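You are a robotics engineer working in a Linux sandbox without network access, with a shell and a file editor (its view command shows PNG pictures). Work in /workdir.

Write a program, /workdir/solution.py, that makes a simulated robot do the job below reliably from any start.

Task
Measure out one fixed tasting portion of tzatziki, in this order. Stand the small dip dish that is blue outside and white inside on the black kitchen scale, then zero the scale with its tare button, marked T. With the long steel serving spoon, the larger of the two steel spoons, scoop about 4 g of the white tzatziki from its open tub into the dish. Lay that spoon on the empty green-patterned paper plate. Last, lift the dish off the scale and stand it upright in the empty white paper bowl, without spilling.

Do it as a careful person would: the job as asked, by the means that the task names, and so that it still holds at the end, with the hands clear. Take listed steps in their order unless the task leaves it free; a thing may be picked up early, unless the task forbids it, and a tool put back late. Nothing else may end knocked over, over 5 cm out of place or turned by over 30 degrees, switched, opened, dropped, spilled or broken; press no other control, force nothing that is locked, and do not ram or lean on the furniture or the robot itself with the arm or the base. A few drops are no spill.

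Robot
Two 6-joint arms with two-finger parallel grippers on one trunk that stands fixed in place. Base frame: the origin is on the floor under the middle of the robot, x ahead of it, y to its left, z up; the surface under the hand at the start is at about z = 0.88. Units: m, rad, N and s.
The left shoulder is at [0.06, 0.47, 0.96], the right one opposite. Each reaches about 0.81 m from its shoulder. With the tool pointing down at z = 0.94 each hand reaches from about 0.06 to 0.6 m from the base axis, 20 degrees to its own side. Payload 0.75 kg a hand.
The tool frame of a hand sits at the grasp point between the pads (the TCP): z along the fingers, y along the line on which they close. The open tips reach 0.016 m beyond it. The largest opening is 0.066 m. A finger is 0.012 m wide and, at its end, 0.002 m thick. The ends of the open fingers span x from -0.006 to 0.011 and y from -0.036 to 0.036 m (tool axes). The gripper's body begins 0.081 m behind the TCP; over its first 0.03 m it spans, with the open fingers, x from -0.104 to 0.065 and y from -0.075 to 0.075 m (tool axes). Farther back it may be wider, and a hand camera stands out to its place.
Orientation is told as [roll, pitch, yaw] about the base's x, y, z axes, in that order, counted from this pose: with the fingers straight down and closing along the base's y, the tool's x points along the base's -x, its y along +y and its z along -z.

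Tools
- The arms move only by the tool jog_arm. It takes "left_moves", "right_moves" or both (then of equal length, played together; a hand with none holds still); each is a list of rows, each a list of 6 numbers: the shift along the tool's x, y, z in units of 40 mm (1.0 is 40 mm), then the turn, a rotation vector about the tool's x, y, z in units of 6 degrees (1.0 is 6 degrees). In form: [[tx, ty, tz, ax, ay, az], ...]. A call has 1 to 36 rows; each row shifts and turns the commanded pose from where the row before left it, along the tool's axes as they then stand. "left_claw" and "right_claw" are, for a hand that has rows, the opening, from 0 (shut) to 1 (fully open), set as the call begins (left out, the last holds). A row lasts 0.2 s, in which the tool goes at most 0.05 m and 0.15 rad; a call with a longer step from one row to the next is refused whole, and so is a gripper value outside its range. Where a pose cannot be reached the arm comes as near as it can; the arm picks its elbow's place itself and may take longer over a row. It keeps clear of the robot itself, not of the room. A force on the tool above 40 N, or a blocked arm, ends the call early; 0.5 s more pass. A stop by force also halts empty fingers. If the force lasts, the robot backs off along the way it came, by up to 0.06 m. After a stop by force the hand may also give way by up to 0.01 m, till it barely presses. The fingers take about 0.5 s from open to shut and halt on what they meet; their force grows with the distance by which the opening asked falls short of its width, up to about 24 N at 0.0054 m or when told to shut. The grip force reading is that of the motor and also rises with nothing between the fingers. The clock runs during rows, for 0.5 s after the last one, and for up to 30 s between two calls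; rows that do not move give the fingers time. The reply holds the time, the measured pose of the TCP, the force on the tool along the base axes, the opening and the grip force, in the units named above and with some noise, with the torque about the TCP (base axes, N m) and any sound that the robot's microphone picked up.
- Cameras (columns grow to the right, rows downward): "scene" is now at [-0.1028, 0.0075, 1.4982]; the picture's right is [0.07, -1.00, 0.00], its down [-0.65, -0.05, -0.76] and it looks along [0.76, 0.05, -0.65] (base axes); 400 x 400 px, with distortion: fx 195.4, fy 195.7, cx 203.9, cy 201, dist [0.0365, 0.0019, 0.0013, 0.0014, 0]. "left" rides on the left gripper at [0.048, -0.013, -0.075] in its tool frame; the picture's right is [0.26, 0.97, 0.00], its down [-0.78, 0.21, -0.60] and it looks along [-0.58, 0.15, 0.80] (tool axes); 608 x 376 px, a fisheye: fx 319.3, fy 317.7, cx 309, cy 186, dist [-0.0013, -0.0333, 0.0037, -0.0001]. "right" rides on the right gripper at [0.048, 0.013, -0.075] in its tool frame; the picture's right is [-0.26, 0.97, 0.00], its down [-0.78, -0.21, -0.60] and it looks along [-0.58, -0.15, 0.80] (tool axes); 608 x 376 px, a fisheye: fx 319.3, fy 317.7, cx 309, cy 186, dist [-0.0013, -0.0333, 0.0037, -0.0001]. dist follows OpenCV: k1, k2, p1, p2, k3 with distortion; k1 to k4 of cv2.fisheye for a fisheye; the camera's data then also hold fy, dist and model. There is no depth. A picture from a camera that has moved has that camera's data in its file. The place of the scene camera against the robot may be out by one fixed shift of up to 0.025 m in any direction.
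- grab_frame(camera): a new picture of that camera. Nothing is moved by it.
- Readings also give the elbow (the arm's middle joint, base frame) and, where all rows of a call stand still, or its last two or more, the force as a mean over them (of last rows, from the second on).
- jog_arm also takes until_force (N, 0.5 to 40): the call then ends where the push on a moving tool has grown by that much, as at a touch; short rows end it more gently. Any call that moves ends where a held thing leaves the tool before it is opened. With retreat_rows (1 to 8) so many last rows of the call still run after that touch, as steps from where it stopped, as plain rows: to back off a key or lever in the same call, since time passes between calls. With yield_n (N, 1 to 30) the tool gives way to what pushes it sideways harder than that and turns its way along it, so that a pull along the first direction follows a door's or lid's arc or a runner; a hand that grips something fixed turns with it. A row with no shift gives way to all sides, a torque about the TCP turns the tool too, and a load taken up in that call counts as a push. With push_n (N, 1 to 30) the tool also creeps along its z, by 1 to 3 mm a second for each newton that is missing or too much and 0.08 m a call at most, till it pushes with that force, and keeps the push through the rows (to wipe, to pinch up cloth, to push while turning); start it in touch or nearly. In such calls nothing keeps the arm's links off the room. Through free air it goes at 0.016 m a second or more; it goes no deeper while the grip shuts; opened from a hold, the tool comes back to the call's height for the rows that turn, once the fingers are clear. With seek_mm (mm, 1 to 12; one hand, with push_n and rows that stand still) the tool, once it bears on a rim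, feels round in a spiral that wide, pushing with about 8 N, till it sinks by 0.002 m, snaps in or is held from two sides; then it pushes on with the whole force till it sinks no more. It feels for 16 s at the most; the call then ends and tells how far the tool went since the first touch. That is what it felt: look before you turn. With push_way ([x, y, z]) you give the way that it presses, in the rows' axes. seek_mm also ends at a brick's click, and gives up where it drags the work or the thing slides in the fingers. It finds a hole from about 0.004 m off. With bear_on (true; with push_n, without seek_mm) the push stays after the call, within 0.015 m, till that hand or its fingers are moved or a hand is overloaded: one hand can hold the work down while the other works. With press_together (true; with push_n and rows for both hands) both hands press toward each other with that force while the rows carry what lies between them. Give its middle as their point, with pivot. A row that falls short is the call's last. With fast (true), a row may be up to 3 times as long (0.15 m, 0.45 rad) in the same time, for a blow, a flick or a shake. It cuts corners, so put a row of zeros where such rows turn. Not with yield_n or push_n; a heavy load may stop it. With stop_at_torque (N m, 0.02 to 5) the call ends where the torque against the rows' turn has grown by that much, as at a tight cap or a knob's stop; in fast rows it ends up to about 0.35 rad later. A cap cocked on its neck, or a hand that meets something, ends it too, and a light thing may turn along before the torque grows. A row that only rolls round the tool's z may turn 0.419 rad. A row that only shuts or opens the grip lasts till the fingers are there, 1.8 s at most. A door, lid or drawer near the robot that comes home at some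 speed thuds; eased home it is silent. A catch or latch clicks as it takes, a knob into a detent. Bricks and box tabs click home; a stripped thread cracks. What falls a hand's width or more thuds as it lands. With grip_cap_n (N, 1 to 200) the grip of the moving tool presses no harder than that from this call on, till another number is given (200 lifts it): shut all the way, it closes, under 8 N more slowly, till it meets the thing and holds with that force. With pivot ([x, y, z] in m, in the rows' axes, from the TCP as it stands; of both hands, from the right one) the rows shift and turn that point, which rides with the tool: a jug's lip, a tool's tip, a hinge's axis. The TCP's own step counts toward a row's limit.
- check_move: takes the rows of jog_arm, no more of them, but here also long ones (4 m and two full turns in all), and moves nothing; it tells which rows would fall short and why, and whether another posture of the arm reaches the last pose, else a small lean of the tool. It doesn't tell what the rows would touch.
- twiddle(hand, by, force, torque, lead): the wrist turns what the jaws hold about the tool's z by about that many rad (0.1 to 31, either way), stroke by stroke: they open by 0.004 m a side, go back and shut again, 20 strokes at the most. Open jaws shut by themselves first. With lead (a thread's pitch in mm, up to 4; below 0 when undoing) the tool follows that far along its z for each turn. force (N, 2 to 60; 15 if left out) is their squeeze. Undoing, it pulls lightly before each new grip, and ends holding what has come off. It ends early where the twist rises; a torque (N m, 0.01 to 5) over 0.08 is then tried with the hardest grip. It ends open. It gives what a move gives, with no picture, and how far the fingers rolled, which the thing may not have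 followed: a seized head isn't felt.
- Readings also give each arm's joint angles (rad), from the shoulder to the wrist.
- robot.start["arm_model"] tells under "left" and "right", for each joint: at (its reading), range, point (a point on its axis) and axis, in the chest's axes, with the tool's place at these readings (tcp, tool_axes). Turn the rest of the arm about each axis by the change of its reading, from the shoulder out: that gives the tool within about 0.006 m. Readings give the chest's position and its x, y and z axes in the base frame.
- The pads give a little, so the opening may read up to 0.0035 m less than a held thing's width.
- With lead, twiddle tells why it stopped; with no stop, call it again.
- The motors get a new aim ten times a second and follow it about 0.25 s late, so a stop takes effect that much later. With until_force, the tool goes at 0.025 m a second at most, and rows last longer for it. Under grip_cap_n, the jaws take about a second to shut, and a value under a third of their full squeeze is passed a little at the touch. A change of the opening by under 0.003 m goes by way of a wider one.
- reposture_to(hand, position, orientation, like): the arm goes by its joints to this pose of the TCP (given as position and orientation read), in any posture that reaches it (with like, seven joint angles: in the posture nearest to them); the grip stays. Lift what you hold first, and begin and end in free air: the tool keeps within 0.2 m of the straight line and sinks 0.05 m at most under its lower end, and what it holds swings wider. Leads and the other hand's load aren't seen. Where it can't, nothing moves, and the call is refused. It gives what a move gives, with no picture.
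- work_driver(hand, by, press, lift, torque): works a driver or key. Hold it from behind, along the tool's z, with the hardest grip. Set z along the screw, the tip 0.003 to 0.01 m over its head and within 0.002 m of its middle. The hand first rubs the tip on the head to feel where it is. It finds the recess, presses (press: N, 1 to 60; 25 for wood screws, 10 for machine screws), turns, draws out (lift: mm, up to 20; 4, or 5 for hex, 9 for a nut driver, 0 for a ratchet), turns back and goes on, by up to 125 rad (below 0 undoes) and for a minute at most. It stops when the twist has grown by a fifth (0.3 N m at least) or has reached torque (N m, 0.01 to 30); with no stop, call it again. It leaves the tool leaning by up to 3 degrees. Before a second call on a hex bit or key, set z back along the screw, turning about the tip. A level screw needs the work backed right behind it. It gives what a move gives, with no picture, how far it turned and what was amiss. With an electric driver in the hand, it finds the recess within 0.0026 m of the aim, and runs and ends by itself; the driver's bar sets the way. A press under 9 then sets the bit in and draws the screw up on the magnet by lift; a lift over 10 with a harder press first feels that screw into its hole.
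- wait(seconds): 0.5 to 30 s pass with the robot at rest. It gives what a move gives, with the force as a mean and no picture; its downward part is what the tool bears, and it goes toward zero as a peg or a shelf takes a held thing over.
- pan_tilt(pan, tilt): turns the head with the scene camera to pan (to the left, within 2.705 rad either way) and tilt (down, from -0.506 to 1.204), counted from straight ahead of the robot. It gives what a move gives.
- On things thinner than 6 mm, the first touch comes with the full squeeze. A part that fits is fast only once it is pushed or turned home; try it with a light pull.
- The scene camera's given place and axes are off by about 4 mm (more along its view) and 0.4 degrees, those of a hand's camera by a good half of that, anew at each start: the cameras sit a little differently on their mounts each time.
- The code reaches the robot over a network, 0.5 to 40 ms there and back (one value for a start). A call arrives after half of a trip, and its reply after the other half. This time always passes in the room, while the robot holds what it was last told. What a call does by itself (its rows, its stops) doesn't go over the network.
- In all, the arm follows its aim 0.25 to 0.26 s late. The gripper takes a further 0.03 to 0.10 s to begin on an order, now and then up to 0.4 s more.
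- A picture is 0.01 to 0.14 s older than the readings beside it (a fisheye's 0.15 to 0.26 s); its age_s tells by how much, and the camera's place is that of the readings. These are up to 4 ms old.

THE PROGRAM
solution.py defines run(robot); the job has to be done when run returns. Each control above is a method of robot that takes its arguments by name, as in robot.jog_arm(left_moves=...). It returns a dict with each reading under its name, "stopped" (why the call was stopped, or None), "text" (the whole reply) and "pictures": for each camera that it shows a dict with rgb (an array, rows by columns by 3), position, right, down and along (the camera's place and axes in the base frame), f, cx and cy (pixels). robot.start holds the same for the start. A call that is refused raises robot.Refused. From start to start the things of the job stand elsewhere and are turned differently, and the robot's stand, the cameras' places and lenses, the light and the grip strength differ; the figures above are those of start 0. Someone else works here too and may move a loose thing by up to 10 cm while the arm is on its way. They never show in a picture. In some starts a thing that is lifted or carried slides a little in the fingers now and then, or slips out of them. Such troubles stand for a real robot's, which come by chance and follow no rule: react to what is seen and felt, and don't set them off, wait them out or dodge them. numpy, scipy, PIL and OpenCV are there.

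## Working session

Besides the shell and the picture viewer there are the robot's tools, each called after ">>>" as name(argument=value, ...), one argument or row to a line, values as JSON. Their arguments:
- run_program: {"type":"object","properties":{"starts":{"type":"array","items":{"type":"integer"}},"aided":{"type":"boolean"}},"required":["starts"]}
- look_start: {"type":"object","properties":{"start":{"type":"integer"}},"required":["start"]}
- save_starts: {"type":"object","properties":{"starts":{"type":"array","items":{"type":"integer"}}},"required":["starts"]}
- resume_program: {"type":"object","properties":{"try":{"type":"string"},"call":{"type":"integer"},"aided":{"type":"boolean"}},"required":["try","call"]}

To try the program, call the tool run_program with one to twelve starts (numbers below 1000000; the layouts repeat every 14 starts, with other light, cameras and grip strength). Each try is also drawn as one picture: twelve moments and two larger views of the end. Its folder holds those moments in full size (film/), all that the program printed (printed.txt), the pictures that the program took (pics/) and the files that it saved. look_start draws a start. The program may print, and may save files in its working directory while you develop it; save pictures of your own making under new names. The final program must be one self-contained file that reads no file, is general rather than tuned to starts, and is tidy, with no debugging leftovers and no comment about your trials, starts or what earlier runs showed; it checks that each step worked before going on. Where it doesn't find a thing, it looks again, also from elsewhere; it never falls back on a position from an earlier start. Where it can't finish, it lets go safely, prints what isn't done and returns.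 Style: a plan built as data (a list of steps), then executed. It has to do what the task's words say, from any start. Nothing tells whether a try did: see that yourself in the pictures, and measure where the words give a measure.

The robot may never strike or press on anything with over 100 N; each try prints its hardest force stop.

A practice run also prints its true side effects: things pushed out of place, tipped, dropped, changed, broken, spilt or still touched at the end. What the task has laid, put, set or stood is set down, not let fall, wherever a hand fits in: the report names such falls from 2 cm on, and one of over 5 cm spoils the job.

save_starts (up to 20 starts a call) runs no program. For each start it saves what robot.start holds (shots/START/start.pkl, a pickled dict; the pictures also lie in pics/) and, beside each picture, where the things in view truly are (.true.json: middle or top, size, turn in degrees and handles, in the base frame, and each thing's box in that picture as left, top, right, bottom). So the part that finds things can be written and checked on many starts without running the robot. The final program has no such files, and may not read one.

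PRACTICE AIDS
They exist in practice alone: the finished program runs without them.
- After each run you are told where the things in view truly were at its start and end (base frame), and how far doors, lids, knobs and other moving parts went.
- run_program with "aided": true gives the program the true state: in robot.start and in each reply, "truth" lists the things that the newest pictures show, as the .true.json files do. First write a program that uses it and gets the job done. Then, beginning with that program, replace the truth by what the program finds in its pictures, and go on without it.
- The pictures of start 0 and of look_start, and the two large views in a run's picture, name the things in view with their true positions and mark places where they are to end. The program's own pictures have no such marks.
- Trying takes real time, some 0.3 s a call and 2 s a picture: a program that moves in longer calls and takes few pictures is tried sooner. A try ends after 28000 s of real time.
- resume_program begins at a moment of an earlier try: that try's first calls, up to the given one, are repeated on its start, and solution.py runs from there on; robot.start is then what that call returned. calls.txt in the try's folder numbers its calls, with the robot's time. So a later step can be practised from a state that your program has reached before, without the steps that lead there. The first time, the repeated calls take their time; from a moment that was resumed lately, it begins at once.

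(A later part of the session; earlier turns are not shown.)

```bash
cd /workdir/dev; sed -n 1,420p src/g_job.py
```

```text
# ---------------------------------------------------------------- the job

DOWN = np.diag([-1.0, 1, -1])
FLAT = np.array([[0.0, 0, 1], [1, 0, 0], [0, 1, 0]])    # fingers ahead, one above the other
PAD = pose(position=(0.003, 0, 0))                      # the middle of the pads, in the tool
FINGERTIP = pose(position=(0.003, 0, 0.016))
REST = {"left": pose(DOWN, (0.27, 0.42, 1.12)), "right": pose(DOWN, (0.27, -0.42, 1.12))}
WORK_AREA = (0.46, 0), (0.29, 0.55)                     # its middle and its half sizes
LOOKOUTS = np.array([(0.36, 0.28), (0.36, 0.1), (0.55, 0.1), (0.55, 0.28)])     # places for the left hand to look at

SEAT = {"scale": (0.018, 0, 0.018), "bowl": (0, 0, 0.002)}      # where the dish stands on them
HEIGHT = {"plate": 0.022, "bowl": 0.042, "tub": 0.067, "scale": 0.021, "spoon": 0.021}
RADIUS = {"plate": 0.129, "bowl": 0.09, "tub": 0.055, "scale": 0.135, "spoon": 0.134, "dish": 0.042}
HELD_WIDTH = {"dish": (0.0007, 0.016), "spoon": (0.0007, 0.016)}
TARE_BUTTON = (-0.086, -0.055, 0.021)
DISH_PINCH = pose(about("y", -22) @ about("z", 90) @ DOWN, (-0.0385, 0, 0.025))   # the pads on the dish's rim
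DISH_SAG = 5
HANDLE_END = np.array([-0.119, 0, 0.002])               # where the pads take the spoon
SPOON_NECK = (0.005, 0, 0.022)                          # its point of balance
NECK_FROM_SIDE = pose(about("y", -9.7) @ about("z", 90) @ FLAT, (-0.03, 0.004, 0.0116))
SPOON_BELLY = pose(position=(0.1, 0, 0.001))
SPOON_TIP = pose(position=(0.133, 0, 0.018))
SPOON_SAG = 4.5
BEST_HOLD, SURE_HOLD = -0.002, (-0.006, 0.0035)         # how far aside the handle lies between the pads
LEVEL = 14              # the spoon's pitch, in degrees, at which it keeps its load
CARRYING_HEIGHT = 0.115


def heading(yaw, pitch, position):
    return pose(about("z", yaw) @ about("y", pitch), position)


def ahead(yaw, distance, rise=0.0):
    return about("z", yaw) @ [distance, 0, rise]


def pinched_spoon(aside):
    """The spoon's pose in the tool when its handle has slid this far aside; it turns as it slides."""
    turned = FLAT.T @ about("z", -450 * aside) @ about("y", SPOON_SAG) @ about("x", 4)
    return PAD @ pose(turned, (aside, 0, 0)) @ pose(position=-HANDLE_END)


class Job:
    def __init__(self, robot):
        self.body = Body(robot)
        self.world = self.body.world
        self.lifted_from = {}
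        self.spoon_laden = False
        self.tipped = None          # how steeply the spoon's load has been tipped; None: nothing more runs off
        self.handle_aside = 0.0

    # ---- finding things

    def free_hands(self):
        return [hand for hand in HANDS if not any(self.world.parent.get(name) == hand for name in THINGS)]

    def floor_of(self, name):
        """The height of what a thing stands on."""
        if name == "dish" and name in self.world.local:
            for support, half_sizes in (("scale", (0.11, 0.084)), ("bowl", (0.06, 0.06))):
                if support in self.world.local and all(np.abs(self.world.relative(name, support)[0][:2, 3]) < half_sizes):
                    return TABLE + SEAT[support][2]
        return TABLE

    def spot(self, view, name, area=None):
        """Looks for a thing at its last place, then around it or in the given area; tells whether it shows."""
        picture, seen = self.body.look(view)
        return name in seen or self.search(picture, view, name, area or (self.world.position(name), (0.13, 0.13)))

    def search(self, picture, view, name, area):
        floor = self.floor_of(name)
        found = self.world.search(picture, view, name, *area, floor)
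        if found and self.floor_of(name) != floor:
            found = self.world.search(picture, view, name, self.world.position(name), (0.04, 0.04), self.floor_of(name))
        return found

    def locate(self, name):
        """Makes sure where a thing is: if need be with the hands out of the way, then through their cameras."""
        if name in self.world.local and self.spot("scene", name):
            return
        self.rest()
        if self.spot("scene", name, WORK_AREA):
            return
        for hand in self.free_hands():
            side = np.sign(REST[hand][1, 3])
            last = [self.world.position(name)[:2]] if name in self.world.local else []
            self.body.open_wide(hand)
            for x, y in [place for place in last if side * place[1] > -0.05] + list(LOOKOUTS * [1, side]):
                self.body.move(hand, self.body.within_reach(hand, pose(DOWN, (max(0.2, x - 0.17), y, 1.12))))
                if self.spot(hand, name, ((x, y), (0.17, 0.17))):
                    return self.rest()
            self.rest()
        raise Trouble(f"the {name} isn't to be seen")

    def survey(self):
        self.rest()
        picture, seen = self.body.look("scene")
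        for name in [name for name in THINGS if name not in seen and not self.search(picture, "scene", name, WORK_AREA)]:
            self.locate(name)
        for view in HANDS:
            self.body.look(view)

    def rise(self, hand, height):
        here = self.world.pose(hand)
        if here[2, 3] < height:
            self.body.move(hand, self.body.within_reach(hand, shifted(here, UP * (height - here[2, 3]))))

    def rest(self):
        for hand in self.free_hands():
            if gap(self.world.pose(hand), REST[hand]) > 0.04:
                self.rise(hand, 1.06)
                self.body.swing(hand, REST[hand])

    def close_in(self, hand, name, stations, grip):
        """Goes through stations (functions that give poses from the thing's place), looking at the thing from each."""
        for _ in range(4):
            for station in stations:
                goal = station()
                self.body.move(hand, self.body.within_reach(hand, goal, grip), grip=grip, within=0.006)
                if not self.spot(hand, name) and not self.spot("scene", name):
                    raise Trouble(f"the {name} isn't where it was")
                if gap(goal, station()) > (0.008 if station is stations[-1] else 0.022):
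                    self.rise(hand, TABLE + 0.12)
                    break
            else:
                return
        raise Trouble(f"the {name} doesn't stay in place")

    def grips(self, hand, name):
        return HELD_WIDTH[name][0] < self.world.opening[hand] < HELD_WIDTH[name][1]

    def check_grip(self, hand, name):
        if not self.grips(hand, name):
            raise Trouble(f"the {name} isn't in the fingers")

    # ---- the dish

    def seat(self, support):
        return self.world.position(support, SEAT[support])

    def dish_heading(self, position):
        return self.body.easiest("right", lambda yaw: [heading(yaw, 0, position + rise * UP) @ DISH_PINCH
                                                       for rise in (0, 0.07)], 0, 60)

    def take_dish(self):
        body, world = self.body, self.world
        yaw = self.dish_heading(world.position("dish"))

        def pinch(back, rise=0.0):
            return heading(yaw, 0, world.position("dish") + rise * UP) @ DISH_PINCH @ pose(position=(0, 0, -back))

        body.open_wide("right")
        self.close_in("right", "dish", [lambda: pinch(0.03, 0.08), lambda: pinch(0.04), lambda: pinch(0.034)], PAD)
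        body.set_claw("right", 0.4)
        body.move("right", pinch(0.03), grip=PAD, within=0.003)
        body.move("right", pinch(0), grip=PAD, speed=0.04, within=0.0025)
        standing = self.lifted_from["dish"] = heading(yaw, 0, world.position("dish"))
        body.set_claw("right", 0)
        self.check_grip("right", "dish")
        rim = standing @ pose(position=DISH_PINCH[:3, 3])
        world.hold("dish", "right", inverse(world.pose("right")) @ rim @ pose(about("y", DISH_SAG)) @ inverse(rim) @ standing)
        world.allow_slide("dish", spread(4, 0.003))
        body.move("right", shifted(world.pose("right"), 0.022 * UP), speed=0.04, within=0.006)
        self.check_grip("right", "dish")
        body.look("right")

    def move_held_dish(self, goal, speed, within):
        self.body.move("right", goal, grip=self.world.local["dish"], speed=speed, within=within)
        self.check_grip("right", "dish")

    def carry_dish(self, place):
        """Carries the dish to above a place, just high enough to pass over all that is in the way."""
        here = self.world.pose("dish")
        way = np.linspace(here[:2, 3], place[:2, 3], 30)
        height = TABLE + 0.033 + max([HEIGHT[name] for name in HEIGHT if np.linalg.norm(
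            way - self.world.position(name)[:2], axis=1).min() < RADIUS[name] + RADIUS["dish"]], default=0)
        self.move_held_dish(heading(bearing(here[:3, 0]), 0, [*here[:2, 3], height]), 0.05, 0.005)
        self.move_held_dish(pose(place[:3, :3], [*place[:2, 3], height]), 0.07, 0.006)
        self.world.allow_slide("dish", spread(2, 0.002))

    def set_dish_down(self, place):
        body, world = self.body, self.world
        self.move_held_dish(shifted(place, 0.008 * UP), 0.04, 0.003)
        self.move_held_dish(shifted(place, -0.004 * UP), 0.02, 0.02)
        body.set_claw("right", 0.38)
        world.stand("dish", world.pose("dish"), place[2, 3], 0.006)
        lifted = shifted(world.pose("right"), 0.014 * UP)
        body.move("right", lifted, speed=0.03, within=0.004)
        body.move("right", shifted(lifted @ pose(position=(0, 0, -0.012)), 0.02 * UP), speed=0.04)
        self.rise("right", TABLE + 0.13)
        body.open_wide("right")

    def dish_is_on(self, support):
        return np.linalg.norm(self.world.position("dish") - self.seat(support)) < 0.025

    def move_dish(self, support):
        self.locate(support)
        self.locate("dish")
        if self.dish_is_on(support):
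            return
        self.take_dish()
        for _ in range(4):
            place = heading(self.dish_heading(self.seat(support)), 0, self.seat(support))
            self.carry_dish(place)
            if not (support in self.body.look("right")[1]) | self.spot("scene", support):
                self.carry_dish(self.lifted_from["dish"])
                self.locate(support)
            elif np.linalg.norm(self.seat(support) - place[:3, 3]) < 0.012:
                break
        else:
            raise Trouble(f"the {support} doesn't stay in view")
        self.set_dish_down(pose(place[:3, :3], self.seat(support)))
        if not self.spot("right", "dish"):
            self.locate("dish")
        if not self.dish_is_on(support):
            raise Trouble(f"the dish isn't standing in the middle of the {support}")

    # ---- the scale

    def watch_display(self, aside=0.0):
        """Brings the right camera to where it sees the display, the dish and the tub between the open fingers."""
        offset = about("z", bearing(self.world.pose("scale")[:3, 0]) + aside) @ [-0.11, -0.13, 0.19]
        along = unit(-offset)
        right = unit(np.cross(UP, along))
        camera = pose(np.array([right, np.cross(along, right), along]).T @ about("x", -8),
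                      self.world.position("scale", (-0.05, 0, 0.018)) + offset)
        self.body.open_wide("right")
        if gap(self.world.pose("right camera"), camera) > 0.025:
            self.body.move("right", camera, grip=self.world.local["right camera"])

    def glance(self):
        """The grams on the display, or None."""
        picture, seen = self.body.look("right", ["scale"])
        return read_display(picture, seen["scale"].frame if seen else self.world.relative("scale", "right camera")[0])

    def weigh(self):
        for aside in (0, 12, -12, 24):
            self.watch_display(aside)
            grams = self.glance()
            if grams is not None:
                return grams
            self.spot("right", "scale")
        raise Trouble("the display can't be read")

    def tare(self):
        body, world = self.body, self.world

        def finger(yaw, rise):
            return pose(about("z", yaw) @ about("y", -10) @ DOWN, world.position("scale", TARE_BUTTON) + rise * UP)

        self.locate("scale")
        for depth in (0.005, 0.008, 0.011):
            yaw = body.easiest("right", lambda yaw: [finger(yaw, 0.06)], 20, 40)
            body.open_wide("right")
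            self.close_in("right", "scale", [lambda: finger(yaw, 0.1), lambda: finger(yaw, 0.05)], FINGERTIP)
            body.set_claw("right", 0)
            body.move("right", finger(yaw, 0.009), grip=FINGERTIP, speed=0.05, within=0.0025)
            body.move("right", finger(yaw, -depth), grip=FINGERTIP, speed=0.02)
            body.move("right", finger(yaw, 0.07), grip=FINGERTIP, speed=0.06)
            if self.weigh() == 0:
                return
        raise Trouble("the scale doesn't show zero")

    # ---- taking the spoon and laying it down

    def table_edge(self):
        """The x of the table's front edge: the farthest long line at which the picture darkens toward the robot."""
        picture = self.body.look("scene")[0]
        x, y = np.meshgrid(np.arange(0.1, 0.5, 0.001), np.linspace(-0.35, 0.5, 200))
        pixels = picture.pixels(carry(inverse(self.world.pose("scene camera")), np.dstack([x, y, 0 * x + TABLE])))
        levels = np.ma.array(np.log(picture.sample(picture.rgb, pixels).mean(2) + 10),
                             mask=picture.free[picture.cells(pixels)] == 0)
        steps = np.ma.median(levels[:, 4:] - levels[:, :-4], axis=0).filled(0)
        peaks = np.flatnonzero((steps[1:-1] > 0.05) & (steps[1:-1] >= steps[:-2]) & (steps[1:-1] > steps[2:]))
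        if not len(peaks):
            raise Trouble("the table's edge isn't to be seen")
        return x[0, peaks[-1] + 3]

    def spoon_overhangs(self, edge):
        return self.world.position("spoon", HANDLE_END)[0] < edge - 0.012 and self.world.pose("spoon")[0, 0] > 0.85

    def room_at(self, edge):
        """The nearest free place for the spoon at which its handle stands out over the table's edge."""
        def crowding(place):
            line = carry(place, np.linspace(HANDLE_END, SPOON_TIP[:3, 3], 20))[:, :2]
            room = min(np.linalg.norm(line - self.world.position(name)[:2], axis=1).min() - RADIUS[name]
                       for name in THINGS if name != "spoon")
            return 10 * max(0, 0.045 - room) + np.linalg.norm(place[:3, 3] - self.world.position("spoon"))

        return min((pose(position=(edge - 0.028 - HANDLE_END[0], y, TABLE)) for y in np.arange(0.02, 0.3, 0.01)),
                   key=crowding)

    def shift_spoon(self, place):
        """Takes the spoon by its neck, from above, to another place on the table."""
        body, world = self.body, self.world

        def awkwardness(pinch):
            tools = [shifted(world.pose("spoon") @ pinch, 0.06 * UP), place @ pinch]
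            return body.strain("left", tools) + np.sum(twist_between(pose(DOWN), pinch)[:3] ** 2)

        def neck(rise):
            return shifted(world.pose("spoon") @ pinch, rise * UP)

        pinch = min((pose(about("y", lean) @ about("z", flip) @ DOWN, SPOON_NECK)
                     for lean in range(-36, 37, 12) for flip in (0, 180)), key=awkwardness)
        body.open_wide("left")
        self.close_in("left", "spoon", [lambda: neck(0.13), lambda: neck(0.06), lambda: neck(0.045)], PAD)
        body.set_claw("left", 0.45)
        body.move("left", neck(0.02), grip=PAD, speed=0.06, within=0.003)
        body.move("left", neck(0), grip=PAD, speed=0.03, within=0.003)
        body.set_claw("left", 0)
        self.check_grip("left", "spoon")
        body.move("left", neck(0.008), shifted(place @ pinch, 0.008 * UP), grip=PAD, speed=0.04, within=0.004)
        body.move("left", place @ pinch, grip=PAD, speed=0.02, within=0.004)
        body.set_claw("left", 0.45)
        world.stand("spoon", place, TABLE, 0.006)
        body.move("left", neck(0.13), grip=PAD, speed=0.08)
        self.rest()

    def handle_pinch(self, spoon, dip, back=0.0, rise=0.0):
        yaw = bearing(spoon[:3, 0])
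        return pose(about("z", yaw) @ about("y", dip) @ FLAT,
                    carry(spoon, HANDLE_END) + about("z", yaw) @ [-back, -BEST_HOLD, rise])

    def take_spoon(self):
        body, world = self.body, self.world

        def pinch(*how):
            return self.handle_pinch(world.pose("spoon"), *how)

        if world.parent["spoon"]:
            return
        self.locate("spoon")
        for _ in range(3):
            edge = self.table_edge()
            if not self.spoon_overhangs(edge):
                self.shift_spoon(self.room_at(edge))
            body.open_wide("left")
            self.close_in("left", "spoon", [lambda: pose(about("y", -10) @ DOWN, world.position("spoon", (-0.05, 0, 0.17))),
                                            lambda: pinch(40, 0.02, 0.14), lambda: pinch(22, 0.045, 0.065)], PAD)
            if self.spoon_overhangs(edge):
                break
            self.rest()
        else:
            raise Trouble("the spoon's handle doesn't stand out over the table's edge")
        body.set_claw("left", 0.7)
        body.move("left", pinch(22, 0.042, 0.017), grip=PAD, speed=0.06, within=0.003)
        if "spoon" not in body.look("left")[1]:
            raise Trouble("the spoon isn't where it was")
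        # The robot keeps the hand off its own deck, so the pads may have to meet above the handle and lift it.
        if all(body.approach("left", [pinch(22) @ pose(position=(0, above, 0))], PAD, 0.04, 0.002) > 0.0035
               for above in (0, 0.005, 0.01, 0.014)):
            raise Trouble("the left hand doesn't get to the spoon's handle")
        body.set_claw("left", 0)
        self.check_grip("left", "spoon")
        self.lifted_from["spoon"] = world.pose("spoon")
        handle = carry(inverse(world.pose("left")), world.position("spoon", HANDLE_END))
        body.move("left", pinch(8, 0, 0.05), grip=PAD, speed=0.04)
        self.note_new_hold(pose(FLAT.T @ about("y", SPOON_SAG), handle * [1, 0, 1]) @ pose(position=-HANDLE_END))

    def assume_hold(self, spoon):
        self.world.hold("spoon", "left", spoon)
        self.world.allow_slide("spoon", spread([1.5, 2, 2.5], [0.002, 0.001, 0.002]))
        self.check_grip("left", "spoon")

    def note_new_hold(self, spoon):
        self.assume_hold(spoon)
        self.handle_aside = self.find_handle(BEST_HOLD)
        self.look_at_spoon()

    def set_spoon_down(self, place, dip):
        """Rests the spoon's bowl, then its handle, so that it has the given pose; the fingers end at this dip."""
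        body, world = self.body, self.world
        yaw, end = bearing(place[:3, 0]), world.local["spoon"] @ pose(position=HANDLE_END)

        def handle(dip, back, rise):
            return heading(yaw, dip + SPOON_SAG, carry(place, HANDLE_END) + ahead(yaw, -back, rise))

        belly = heading(yaw, 22, carry(place, SPOON_BELLY[:3, 3]))
        body.move("left", shifted(belly, 0.006 * UP), grip=world.local["spoon"] @ SPOON_BELLY, speed=0.07, within=0.004)
        body.move("left", handle((22 + dip) / 2, -0.004, 0.03), handle(dip, 0, 0.005), grip=end, speed=0.04, within=0.004)
        body.set_claw("left", 0.3)
        world.place("spoon", place, spread([2, 2, 4], [0.008, 0.008, 0.002]))
        body.move("left", handle(dip, 0.038, 0.009), handle(dip, 0.048, 0.035), grip=end, speed=0.04)

    def put_spoon_back(self):
        if self.world.parent.get("spoon"):
            here, place = self.world.pose("spoon") @ SPOON_TIP, self.lifted_from["spoon"]
            above = heading(bearing(place[:3, 0]), LEVEL, carry(place, SPOON_TIP[:3, 3]))
            self.move_tip(*(pose(frame[:3, :3], [*frame[:2, 3], TABLE + CARRYING_HEIGHT]) for frame in (here, above)))
            self.set_spoon_down(place, 22)

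    def lay_spoon(self):
        body, world = self.body, self.world

        def on_plate(yaw):
            return heading(yaw, 5.5, world.position("plate") + ahead(yaw, -0.035, 0.011))

        self.locate("plate")
        if world.parent["spoon"] or not self.spoon_is_on_plate():
            self.take_spoon()
            self.secure_spoon()
            for _ in range(4):
                yaw = body.easiest("left", lambda yaw: [self.handle_pinch(on_plate(yaw), *how) for how in (
                    (33, 0, 0.005), (18, -0.01, 0.085), (33, 0.048, 0.035))], 30, 50)
                if self.hover("plate", yaw, 22, 0.1, 0.05):
                    break
            else:
                raise Trouble("the plate doesn't stay in view")
            self.set_spoon_down(on_plate(yaw), 33)
            world.stand("plate", world.pose("plate"), TABLE, 0.01)
            self.rest()
            if not self.spoon_is_on_plate():
                raise Trouble("the spoon isn't lying on the plate")

    def spoon_is_on_plate(self):
        for view in ("scene", "left"):
            if {"spoon", "plate"} <= set(self.body.look(view)[1]):
```

```bash
cd /workdir/dev; sed -n 420,662p src/g_job.py
```

```text
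            if {"spoon", "plate"} <= set(self.body.look(view)[1]):
                return np.linalg.norm(self.world.position("spoon", (0.04, 0, 0)) - self.world.position("plate")) < 0.06
        return False

    # ---- working with the spoon

    def tip(self):
        return self.world.local["spoon"] @ SPOON_TIP

    def tip_over(self, name, yaw, pitch, beyond, height):
        """The pose of the spoon's tip at this height above the table, somewhat beyond a thing's middle."""
        return heading(yaw, pitch, [*(self.world.position(name) + ahead(yaw, beyond))[:2], TABLE + height])

    def spoon_heading(self, name, pitches, liked):
        return self.body.easiest("left", lambda yaw: [self.tip_over(name, yaw, pitch, 0.015, 0.07) @ inverse(self.tip())
                                                      for pitch in np.linspace(*pitches, 5)], liked, 35)

    def steepest(self, name, yaw, most):
        """The steepest pitch, up to most, at which the arm can hold the spoon over a thing."""
        return max((pitch for pitch in range(LEVEL, most + 1) if self.body.reaches(
            "left", self.tip_over(name, yaw, pitch, 0.012, 0.07) @ inverse(self.tip()))), default=LEVEL)

    def move_tip(self, *goals, speed=0.11, within=0.03):
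        self.body.move("left", *goals, grip=self.tip(), speed=speed, within=within)
        self.check_grip("left", "spoon")

    def find_handle(self, expected):
        """How far aside the handle lies between the pads, by the gleam on its end."""
        picture, back = self.body.look("left", [])[0], inverse(self.world.local["left camera"])
        asides, lifts = np.arange(-0.014, 0.022, 0.0005), np.arange(-0.0014, 0.0035, 0.0002)
        rims = np.array([carry(pinched_spoon(aside), handle_rim()) for aside in asides])
        gleams = np.max([picture.gleams(carry(back, rims + (0, lift, 0))) for lift in lifts], 0)
        best = np.argmax(gleams - 5 * np.abs(asides - expected))
        return asides[best] if gleams[best] > 0.1 else expected

    def follow_slide(self):
        """Notes how far the spoon has slid in the fingers; tells whether it has."""
        before, aside = self.handle_aside, self.find_handle(self.handle_aside)
        if abs(aside - before) < 0.002:
            return False
        self.world.local["spoon"] = pinched_spoon(aside) @ inverse(pinched_spoon(before)) @ self.world.local["spoon"]
        self.world.allow_slide("spoon", World.SLIDE["spoon"] * np.sqrt(abs(aside - before) / 0.006))
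        self.handle_aside = aside
        return True

    def hold_is_sure(self):
        return SURE_HOLD[0] < self.handle_aside < SURE_HOLD[1]

    def look_at_spoon(self):
        """Sees how the spoon lies in the fingers now; gives the names of all things that showed."""
        self.follow_slide()
        self.world.allow_slide("spoon", World.SLIDE["spoon"] / 4)
        for _ in range(3):
            seen = {name for view in HANDS for name in self.body.look(view)[1]}
            if "spoon" in seen:
                return seen
            self.assume_hold(pinched_spoon(self.handle_aside))
        raise Trouble("the spoon isn't to be seen in the fingers")

    def hover(self, name, yaw, pitch, beyond, height):
        """Carries the spoon over everything to above a thing; tells whether the thing is still there."""
        here, place = self.world.pose("spoon") @ SPOON_TIP, self.world.position(name)
        above = self.tip_over(name, yaw, pitch, beyond, CARRYING_HEIGHT)
        if np.linalg.norm(here[:2, 3] - above[:2, 3]) > 0.03:
            self.move_tip(shifted(here, UP * max(0, TABLE + CARRYING_HEIGHT - here[2, 3])), speed=0.08, within=0.012)
            self.move_tip(above)
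        if name not in self.look_at_spoon() and not self.spot("scene", name) and not self.spot("right", name):
            self.locate(name)
        if np.linalg.norm(self.world.position(name) - place) > 0.015:
            return False
        self.move_tip(self.tip_over(name, yaw, pitch, beyond, height), speed=0.05, within=0.004)
        return True

    def regrip_spoon(self):
        """Has the right hand hold the spoon's neck, over the tub, while the left one takes the handle anew."""
        body, world = self.body, self.world

        def neck(back, rise=0.0):
            return shifted(world.pose("spoon") @ NECK_FROM_SIDE @ pose(position=(0, 0, -back)), rise * UP)

        self.hover("tub", self.spoon_heading("tub", (LEVEL, 35), -20), LEVEL, 0.025, 0.11)
        body.open_wide("right")
        way = [neck(0.08, 0.04), neck(0.06)]
        body.move("right", *way, grip=PAD, within=0.005)
        self.look_at_spoon()
        try:
            body.move("right", neck(0), grip=PAD, speed=0.04, within=0.002)
            body.set_claw("right", 0.06)
            body.set_claw("right", 0)
            spoon, slant = world.pose("spoon"), bearing(FLAT @ world.local["spoon"][:3, 0])
            centred = world.pose("left") @ PAD @ pose(about("y", slant), (self.handle_aside - BEST_HOLD, 0, 0.0008))
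            body.set_claw("left", 0.25)
            body.move("left", centred, grip=PAD, speed=0.03, within=0.0015)
        finally:
            body.set_claw("left", 0)
            body.open_wide("right")
            body.move("right", *way[::-1], grip=PAD, speed=0.06)
        self.watch_display()
        self.note_new_hold(inverse(world.pose("left")) @ spoon)

    def secure_spoon(self):
        self.follow_slide()
        for _ in range(3):
            if not self.hold_is_sure():
                self.regrip_spoon()

    def go_over(self, name, pitches, beyond, height):
        """Takes the spoon, surely held, over the tub or the dish at the first pitch; gives a heading fit for all."""
        for _ in range(5):
            self.secure_spoon()
            yaw = self.spoon_heading(name, pitches, -20)
            if self.hover(name, yaw, pitches[0], beyond, height) and self.hold_is_sure():
                return yaw
        raise Trouble(f"the spoon doesn't get to the {name}")

    def scoop(self, depth):
        """Dips the spoon's tip to this height above the table, its neck clear of the tub's rim, and draws it out."""
        pitch = np.degrees(np.arcsin((0.076 - depth) / 0.1))
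        yaw = self.go_over("tub", (pitch, LEVEL), 0.034, 0.08)
        self.move_tip(self.tip_over("tub", yaw, pitch, 0.034, 0.056), speed=0.03, within=0.004)
        if "tub" not in self.look_at_spoon():
            del self.world.local["tub"]
            raise Trouble("the tub isn't under the spoon")
        self.move_tip(self.tip_over("tub", yaw, pitch, 0.034, depth), speed=0.025, within=0.006)
        self.body.wait(1)
        self.spoon_laden, self.tipped = True, LEVEL
        self.move_tip(self.tip_over("tub", yaw, 23, 0.03, depth + 0.046), speed=0.15)

    def drain(self):
        """Rocks the spoon over the tub, so that all runs off that would leave it in one big lump."""
        yaw = bearing(self.world.pose("spoon")[:3, 0])
        low, high = (self.tip_over("tub", yaw, pitch, 0.02, 0.075) for pitch in (20, 24))
        self.move_tip(*[high, high, high, low] * 3)
        self.move_tip(self.tip_over("tub", yaw, LEVEL, 0.025, 0.085), speed=0.08)
        self.tipped = 22.5

    def pour(self, shown, enough):
        """Tips the spoon over the dish in short strokes, each a little steeper, till the display shows enough."""
        yaw = self.go_over("dish", (LEVEL, 38), 0.012, 0.072)
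        steepest = self.steepest("dish", yaw, 48)
        while self.hold_is_sure():
            low, high = (self.tip_over("dish", yaw, min(self.tipped, steepest) - back, 0.012, 0.068) for back in (12, 0))
            self.move_tip(high, high, high, low)
            grams = self.glance()
            shown = max(shown, grams or 0)
            self.tipped += 0.4 if shown else 1.2
            if self.tipped > steepest + 3:
                self.tipped = None
            if grams is None or grams >= enough or self.tipped is None:
                break
            if self.follow_slide():
                self.look_at_spoon()
        self.move_tip(self.tip_over("dish", yaw, LEVEL, 0.02, 0.08), speed=0.06)

    def measure_out(self, wanted):
        """Scoops and pours till the dish holds the wanted grams, give or take one; weighs with the spoon aside."""
        self.take_spoon()
        self.locate("tub")
        self.watch_display()
        depths = iter(np.arange(0.029, 0.016, -0.004))
        for _ in range(15):
            if self.spoon_laden:
                self.go_over("tub", (LEVEL, 35), 0.025, 0.085)
                self.body.wait(1)
            grams = self.weigh()
            if grams > wanted + 1:
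                print(f"The dish holds {grams} g instead of {wanted} g.")
            if grams >= wanted - 1:
                return
            if self.tipped is None:
                self.scoop(next(depths, 0.017))
            if self.tipped == LEVEL:
                self.drain()
            self.pour(grams, wanted - 1)
        raise Trouble(f"the dish holds less than {wanted} g")

    def empty_spoon(self):
        if not self.world.parent["spoon"] or not self.spoon_laden:
            return
        yaw = self.go_over("tub", (LEVEL, 52), 0.025, 0.085)
        halfway = self.tip_over("tub", yaw, 35, 0.012, 0.08)
        self.move_tip(halfway, self.tip_over("tub", yaw, self.steepest("tub", yaw, 60), 0.003, 0.072))
        self.body.wait(5)
        self.move_tip(halfway, self.tip_over("tub", yaw, LEVEL, 0.025, 0.09))
        self.spoon_laden, self.tipped = False, None

    # ---- when something goes wrong

    def recover(self):
        """Notes what has left the fingers, stands a held dish back, and takes the free hands away."""
        body, world = self.body, self.world
        body.wait(1)
        for name in HELD_WIDTH:
            if world.parent.get(name) and not self.grips(world.parent[name], name):
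                world.stand(name, world.pose(name), TABLE, 0.01)
                world.stand(name, world.pose(name), self.floor_of(name), 0.01)
        if world.parent.get("dish"):
            self.carry_dish(self.lifted_from["dish"])
            self.set_dish_down(self.lifted_from["dish"])
        for hand in self.free_hands():
            if world.position(hand)[2] < TABLE + 0.08:
                body.set_claw(hand, max(0.4, min(1, world.opening[hand] / FULL_OPENING)))
                body.move(hand, world.pose(hand) @ pose(position=(0, 0, -0.05)), speed=0.05)
        self.rest()

    def attempt(self, title, action, *arguments, tries=4):
        """Does a step, anew if it goes wrong; tells whether it worked."""
        for _ in range(tries):
            try:
                action(self, *arguments)
                return True
            except Trouble as trouble:
                print(f"Trying to {title}: {trouble}.")
            if action is not Job.recover:
                self.attempt("free the hands", Job.recover, tries=2)
        return False


PLAN = [
    ("find the things", Job.survey),
    ("stand the dish on the scale", Job.move_dish, "scale"),
    ("zero the scale", Job.tare),
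    ("scoop 4 g of tzatziki into the dish", Job.measure_out, 4),
    ("give what is left on the spoon back to the tub", Job.empty_spoon),
    ("lay the spoon on the plate", Job.lay_spoon),
    ("stand the dish in the bowl", Job.move_dish, "bowl"),
    ("take the hands away", Job.rest),
]
GIVING_UP = [
    ("give what is left on the spoon back to the tub", Job.empty_spoon),
    ("put the spoon back", Job.put_spoon_back),
    ("take the hands away", Job.rest),
]


def run(robot):
    job = Job(robot)
    for number, step in enumerate(PLAN):
        if not job.attempt(*step):
            for last_step in GIVING_UP:
                job.attempt(*last_step, tries=2)
            print("Not done: " + "; ".join(title for title, *_ in PLAN[number:]) + ".")
            return
```

```bash
cd /workdir/dev; cat src/d_world.py src/f_body.py
```

```text
# ---------------------------------------------------------------- where everything is

class World:
    """A Kalman filter over the things' poses, the cameras' mounts and the errors of the joint readings."""

    JOINT_BIAS = np.radians([1.6, 1.3, 1.5, 2.6, 2.6, 2.8])
    JOINT_PLAY = np.radians([0.3, 0.4, 0.45, 0.6, 0.6, 0.6])
    RESTING = spread([0.2, 0.2, 0], [0, 0, 0.0005])
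    SLIDE = {"dish": spread(4, 0.004), "spoon": spread([0.6, 2.5, 2.5], [0.002, 0.0005, 0.001])}

    def __init__(self, start):
        self.chains = {hand: Chain(start["arm_model"][hand], start["chest position"]) for hand in HANDS}
        self.errors = {f"{hand} {kind}": np.zeros(6) for hand in HANDS for kind in ("bias", "play")}
        names = [*self.errors, *SHAPES, "scene camera", "left camera", "right camera"]
        self.block = {name: slice(6 * i, 6 * i + 6) for i, name in enumerate(names)}
        self.covariance = np.zeros((6 * len(names), 6 * len(names)))
        self.parent, self.local, self.joints, self.opening = {}, {}, {}, {}
        self.read(start)
        self.set_scene_camera(start["pictures"]["scene"])
        for hand in HANDS:
            self.forget(f"{hand} bias", self.JOINT_BIAS)
            self.forget(f"{hand} play", self.JOINT_PLAY)
            mount = inverse(self.pose(hand)) @ self.given_pose(start["pictures"][hand])
            self.place(f"{hand} camera", mount, spread(0.3, 0.002), hand)
            self.place(f"{hand} fingers", np.eye(4), spread(0.05, 0.0002), hand)

    @staticmethod
    def given_pose(data):
        return pose_of_axes([data["right"], data["down"], data["along"]], data["position"])

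    def set_scene_camera(self, data):
        self.place("scene camera", self.given_pose(data), spread(0.4, 0.011))

    def forget(self, name, deviations):
        block = self.block[name]
        self.covariance[block], self.covariance[:, block] = 0, 0
        self.loosen(name, deviations)

    def loosen(self, name, deviations):
        self.covariance[self.block[name], self.block[name]] += np.diag(deviations ** 2)

    def place(self, name, frame, deviations, parent=None):
        self.parent[name], self.local[name] = parent, frame
        self.forget(name, deviations)

    def stand(self, name, frame, height, within):
        """Notes that a thing rests upright near this pose, at the given height."""
        yaw = 0 if name in ROUND else 1.5 * within / 0.003
        self.place(name, pose(about("z", bearing(frame[:3, 0])), [*frame[:2, 3], height]),
                   self.RESTING + spread([0, 0, yaw], [within, within, 0]))

    def hold(self, name, hand, frame):
        """Notes that a thing has this pose in a hand's tool."""
        self.place(name, frame, np.zeros(6), hand)

    def allow_slide(self, name, deviations):
        """Allows that a held thing has turned about the pinch and slid in it."""
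        lever = np.eye(6)
        lever[3:, :3] = np.cross(np.eye(3), self.local[name][:3, 3]).T
        self.covariance[self.block[name], self.block[name]] += lever @ np.diag(deviations ** 2) @ lever.T

    def read(self, reply):
        """Takes in new readings; the play of an arm's joints is the less known the farther it has moved."""
        for hand in HANDS:
            joints = np.array(reply[f"{hand}_joint angles"])[self.chains[hand].used]
            travel = np.linalg.norm(joints - self.joints.get(hand, joints))
            if travel > 0.003:
                keep, name = np.exp(-travel / 1.2), f"{hand} play"
                self.errors[name] *= keep
                self.covariance[self.block[name]] *= keep
                self.covariance[:, self.block[name]] *= keep
                self.loosen(name, self.JOINT_PLAY * np.sqrt(1 - keep ** 2))
            self.joints[hand], self.opening[hand] = joints, reply[f"{hand}_width"]

    def joint_error(self, hand):
        return self.errors[f"{hand} bias"] + self.errors[f"{hand} play"]

    def links(self, hand):
        return self.chains[hand].forward(self.joints[hand] + self.joint_error(hand))

    def pose(self, name):
        if name in HANDS:
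            return self.links(name)[0]
        return self.pose(self.parent[name]) @ self.local[name] if name else np.eye(4)

    def position(self, name, point=(0, 0, 0)):
        return carry(self.pose(name), point)

    def motion(self, name, point):
        """The twist of a frame at a point, per unit of each error in the filter."""
        slope = np.zeros((6, len(self.covariance)))
        if name in HANDS:
            _, points, axes = self.links(name)
            for kind in ("bias", "play"):
                slope[:, self.block[f"{name} {kind}"]] = np.hstack([axes, np.cross(axes, point - points)]).T
        elif name:
            slope = self.motion(self.parent[name], point)
            axes = self.pose(self.parent[name])[:3, :3].T
            slope[:, self.block[name]] = np.block([[axes, np.cross(axes, point - self.position(name))],
                                                   [0 * axes, axes]]).T
        return slope

    def relative(self, name, base):
        """A frame's pose in another one, and its twist there per unit of each error."""
        origin, back = self.position(name), inverse(self.pose(base))
        slope = np.kron(np.eye(2), back[:3, :3]) @ (self.motion(name, origin) - self.motion(base, origin))
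        return back @ self.pose(name), slope

    def equations(self, sightings, camera):
        slopes, misfits = [], []
        for sighting in sightings:
            frame, slope = self.relative(sighting.name, camera)
            slopes.append(sighting.weights @ slope)
            misfits.append(sighting.misfit + sighting.weights @ twist_between(sighting.frame, frame))
        slopes = np.vstack(slopes)
        return slopes, np.concatenate(misfits), slopes @ self.covariance @ slopes.T + np.eye(len(slopes))

    def agreeing(self, sightings, camera):
        """Those of the sightings that fit best with each other and with what is known."""
        if not sightings:
            return []
        _, misfit, scatter = self.equations(sightings, camera)

        def merit(chosen):
            rows = np.repeat(chosen, 6)
            surprise = misfit[rows] @ np.linalg.solve(scatter[rows][:, rows], misfit[rows])
            return sum(30 * s.support for s in itertools.compress(sightings, chosen)) - surprise

        return list(itertools.compress(sightings, max(itertools.product((False, True), repeat=len(sightings)), key=merit)))

    def fuse(self, sightings, camera):
        if not sightings:
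            return
        total = np.zeros(len(self.covariance))
        for _ in range(3):
            slope, misfit, scatter = self.equations(sightings, camera)
            gain = np.linalg.solve(scatter, slope @ self.covariance).T
            step = gain @ (slope @ total - misfit) - total
            total += step
            for name in self.errors:
                self.errors[name] += step[self.block[name]]
            for name in self.local:
                self.local[name] = nudged(self.local[name], step[self.block[name]])
        self.covariance -= gain @ slope @ self.covariance
        self.covariance = (self.covariance + self.covariance.T) / 2

    def picture(self, data, view):
        """The picture, with the parts marked that the robot itself covers."""
        picture, back = Picture(data), inverse(self.pose(f"{view} camera"))
        for hand in HANDS:
            if hand == view:
                picture.cover_fingers(hand, self.opening[hand])
                continue
            tool, points, _ = self.links(hand)
            links = [(points[1], points[2], 0.04), (points[2], points[4], 0.035), (points[4], points[5], 0.04),
                     (*carry(tool, [(0, -0.05, -0.095), (0, 0.05, -0.095)]), 0.033)]
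            for y in (-self.opening[hand] / 2, self.opening[hand] / 2):
                links.append((*carry(tool, [(0, y + np.copysign(0.01, y), -0.06), (0, y, 0.005)]), 0.013))
            for start, end, radius in links:
                picture.cover_link(carry(back, start), carry(back, end), radius)
        return picture

    def sight(self, picture, name, camera):
        frame, slope = self.relative(name, camera)
        if picture.in_view(name, frame) > 0.3:
            sighting = picture.find(name, frame, slope @ self.covariance @ slope.T)
            if sighting.support > 0.55:
                return sighting
        return None

    def notice_slide(self, picture, name, camera):
        """Allows for a slide of a held thing if its outline is then met clearly better."""
        steady, covariance = self.sight(picture, name, camera), self.covariance.copy()
        self.allow_slide(name, self.SLIDE[name])
        slid = self.sight(picture, name, camera)
        if not slid or slid.support < max(0.68, steady.support + 0.08 if steady else 0):
            self.covariance = covariance

    def observe(self, picture, view, names):
        """Takes in a picture; gives the sightings of those things that are where they were expected."""
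        camera, found = f"{view} camera", {}
        names = [name for name in names if name in self.local and not (self.parent[name] and view == "scene")]
        for name in names:
            if self.parent[name] == view:
                self.notice_slide(picture, name, camera)
        for _ in range(2):
            sightings = [self.sight(picture, name, camera) for name in names if name not in found]
            agreeing = self.agreeing([s for s in sightings if s], camera)
            self.fuse(agreeing, camera)
            found.update({s.name: s for s in agreeing})
            if not agreeing:
                break
        return found

    def observe_fingers(self, picture, hand):
        """Corrects a hand camera's mount by the open fingers' tips; tells whether they showed clearly."""
        name, camera = f"{hand} fingers", f"{hand} camera"
        frame, slope = self.relative(name, camera)
        sighting = Picture(picture.data).find(name, frame, slope @ self.covariance @ slope.T)
        clear = self.agreeing([sighting], camera) if sighting.support > 0.85 else []
        self.fuse(clear, camera)
        return bool(clear)

    def search(self, picture, view, name, middle, reach, height=TABLE):
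        """Looks for a resting thing anywhere within reach (x, y) of middle and notes it; tells whether it shows."""
        camera = f"{view} camera"
        eye, back = self.position(camera), inverse(self.pose(camera))
        middle = np.array([*middle[:2], height])
        step = 3 * np.linalg.norm(middle - eye) / picture.data["f"]
        step = max(step, np.sqrt(reach[0] * reach[1]) / 55)
        shifts = np.array(list(itertools.product(*(np.arange(-r, r, step) for r in reach), [0])))
        if name in ROUND:
            yaws = np.radians(bearing((middle + shifts - eye).T) - bearing(middle - eye))
        else:
            turns = np.arange(-np.pi, np.pi, max(step, 0.009) / 0.09)
            yaws, shifts = np.repeat(turns, len(shifts)), np.tile(shifts, (len(turns), 1))
        twists = np.c_[yaws[:, None] * back[:3, 2], shifts @ back[:3, :3].T]
        slack = 1.2 * step * picture.data["f"] / np.linalg.norm(middle - eye)
        scores = picture.scores(name, back @ pose(position=middle), twists, slack, dark_ground=True)
        before = dict(self.local), dict(self.parent), self.covariance.copy()
        candidates, tries = [], 0
        for _ in range(150):
            best = np.argmax(scores)
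            if scores[best] < 0.4 or tries == 8:
                break
            frame = pose(turn(yaws[best] * UP), middle + shifts[best])
            scores[(np.abs(shifts - shifts[best]).max(1) < 1.5 * step) & (np.cos(yaws - yaws[best]) > 0.95)] = 0
            if picture.in_view(name, back @ frame) > 0.6 and picture.resembles(name, back @ frame):
                tries += 1
                self.stand(name, frame, height, step)
                sighting = self.sight(picture, name, camera)
                if sighting and picture.resembles(name, sighting.frame):
                    candidates.append(sighting)
        self.local, self.parent, self.covariance = before
        best = max(candidates, key=lambda s: s.support, default=None)
        if best is None or best.support < LEAST_SUPPORT[name]:
            return False
        self.stand(name, self.pose(camera) @ best.frame, height, 0.03)
        self.fuse([best], camera)
        return True


# ---------------------------------------------------------------- moving and looking

ROW_TIME = 0.2


def rows_between(start, end):
    twist = twist_between(start, end)
    count = int(max(np.linalg.norm(twist[:3]) / 0.14, np.linalg.norm(twist[3:]) / 0.047)) + 1
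    rows = []
    for i in range(count):
        axes = nudged(start, twist * i / count)[:3, :3]
        rows.append((np.r_[twist[3:] @ axes / 0.04, np.degrees(twist[:3] @ axes) / 6] / count).tolist())
    return rows


class Body:
    """The robot, moved to true poses in spite of its joints' friction and reading errors."""

    FRICTION = np.radians([0.12, 0.85, 0.3, 0.2, 0.2, 0.12])

    def __init__(self, robot):
        self.robot, self.world = robot, World(robot.start)
        self.aim, self.lag, self.side = {}, {}, {}
        self.finger_looks = dict.fromkeys(HANDS, 0)
        for hand in HANDS:
            self.restart_aim(hand)

    def restart_aim(self, hand):
        self.aim[hand] = self.world.chains[hand].forward(self.world.joints[hand])[0]
        self.lag[hand], self.side[hand] = np.zeros(6), np.zeros(6)

    def order(self, hand, control, /, **arguments):
        try:
            reply = control(**arguments)
            self.world.read(reply)
            stopped = reply["stopped"]
            if "out of reach" in reply["text"]:
                self.restart_aim(hand)
        except self.robot.Refused as refusal:
            stopped = str(refusal)
        if stopped:
            self.restart_aim(hand)
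            raise Trouble(f"the {hand} arm didn't finish its move ({stopped})")

    def play(self, hand, rows, **options):
        chain = self.world.chains[hand]
        for first in range(0, len(rows), 36):
            self.order(hand, self.robot.jog_arm, **{f"{hand}_moves": rows[first:first + 36]}, **options)
        aimed = chain.solve(self.aim[hand], self.world.joints[hand])
        if aimed is None:
            self.restart_aim(hand)
        else:
            self.lag[hand] = aimed - self.world.joints[hand]

    def glide(self, hand, goals, grip, speed):
        """Takes the frame that has the pose grip in the tool through the goals, in straight lines."""
        chain, error = self.world.chains[hand], self.world.joint_error(hand)
        joints, here = self.world.joints[hand] + error, self.world.pose(hand) @ grip
        aim, side, rows = self.aim[hand], self.side[hand], []
        lever = 0.2 + np.linalg.norm(grip[:3, 3]) / 2
        for goal in goals:
            twist = twist_between(here, goal)
            count = int(max(np.linalg.norm(twist[3:]), lever * np.linalg.norm(twist[:3])) / (speed * ROW_TIME)) + 1
            for i in range(1, count + 1):
                onward = chain.solve(nudged(here, twist * i / count) @ inverse(grip), joints)
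                if onward is None or np.abs(onward - joints).max() > 0.6:
                    raise Trouble(f"the {hand} arm can't reach there")
                side, joints = np.clip(side + (onward - joints) / 0.002, -1, 1), onward
                lead = self.lag[hand] + (side - self.side[hand]) * self.FRICTION
                last, aim = aim, chain.forward(joints - error + lead)[0]
                rows += rows_between(last, aim)
            here = goal
        self.aim[hand], self.side[hand] = aim, side
        self.play(hand, rows + [[0] * 6])

    def approach(self, hand, goals, grip, speed, within):
        """Glides through the goals and corrects till the last one is met or the way is blocked; gives the gap left."""
        gaps = [np.inf]
        while len(gaps) < 6:
            self.glide(hand, goals, grip, speed)
            gaps.append(gap(self.world.pose(hand) @ grip, goals[-1]))
            if gaps[-1] < within or gaps[-1] > max(0.005, 0.85 * gaps[-2]):
                break
            goals, speed = goals[-1:], min(speed, 0.05)
        return gaps[-1]

    def move(self, hand, *goals, grip=np.eye(4), speed=0.15, within=0.02):
        if self.approach(hand, goals, grip, speed, within) > within + 0.008:
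            raise Trouble(f"the {hand} arm fell short")

    def swing(self, hand, goal):
        """Takes an empty hand to a pose that points down: by its joints, if the straight way fails."""
        try:
            self.move(hand, goal)
        except Trouble:
            chain, like = self.world.chains[hand], np.zeros(7)
            like[chain.used] = chain.solve(goal, chain.home)
            self.order(hand, self.robot.reposture_to, hand=hand, position=goal[:3, 3].tolist(), orientation=[0, 0, 0],
                       like=like.tolist())
            self.restart_aim(hand)

    def set_claw(self, hand, opening):
        self.play(hand, [[0] * 6] * 4, **{f"{hand}_claw": opening})

    def open_wide(self, hand):
        if self.world.opening[hand] < FULL_OPENING - 0.002:
            self.set_claw(hand, 1)

    def wait(self, seconds):
        self.world.read(self.robot.wait(seconds=seconds))

    def strain(self, hand, tools):
        """How near the arm comes to its limits at these tool poses."""
        chain, joints, total = self.world.chains[hand], self.world.joints[hand], 0
        for tool in tools:
            joints = chain.solve(tool, joints)
            if joints is None:
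                return np.inf
            points = chain.forward(joints)[1]
            reach = np.linalg.norm(points[4] - points[1])
            room = np.minimum(joints - chain.limits[0], chain.limits[1] - joints)
            excess = np.r_[(reach - 0.53) / 0.025, (0.27 - reach) / 0.04, (0.65 - joints[4]) / 0.15, (0.35 - room) / 0.12]
            total += np.sum(np.maximum(excess, 0) ** 2)
        return total

    def reaches(self, hand, tool):
        chain = self.world.chains[hand]
        joints = chain.solve(tool, self.world.joints[hand])
        return joints is not None and np.linalg.norm(np.subtract(*chain.forward(joints)[1][[4, 1]])) < 0.585

    def within_reach(self, hand, goal, grip=np.eye(4)):
        """The goal, drawn toward the shoulder as far as the arm's length demands."""
        inward = unit((self.world.chains[hand].points[0] - goal[:3, 3]) * [1, 1, 0])
        nearer = (shifted(goal, distance * inward) for distance in np.arange(0, 0.15, 0.01))
        return next((place for place in nearer if self.reaches(hand, place @ inverse(grip))), goal)

    def easiest(self, hand, tools_at, liked, span):
        """The heading, within span degrees of the liked one, at which the arm is most at ease."""
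        return min(liked + np.arange(-span, span + 1, 5.0),
                   key=lambda yaw: self.strain(hand, tools_at(yaw)) + ((yaw - liked) / 20) ** 2)

    def look(self, view, names=THINGS):
        """Takes a picture into the world; gives it and the sightings in it."""
        picture = self.world.picture(self.robot.grab_frame(camera=view)["pictures"][view], view)
        if view in HANDS and self.finger_looks[view] < 2 and self.world.opening[view] > FULL_OPENING - 0.0005:
            self.finger_looks[view] += self.world.observe_fingers(picture, view)
        return picture, self.world.observe(picture, view, names)
```

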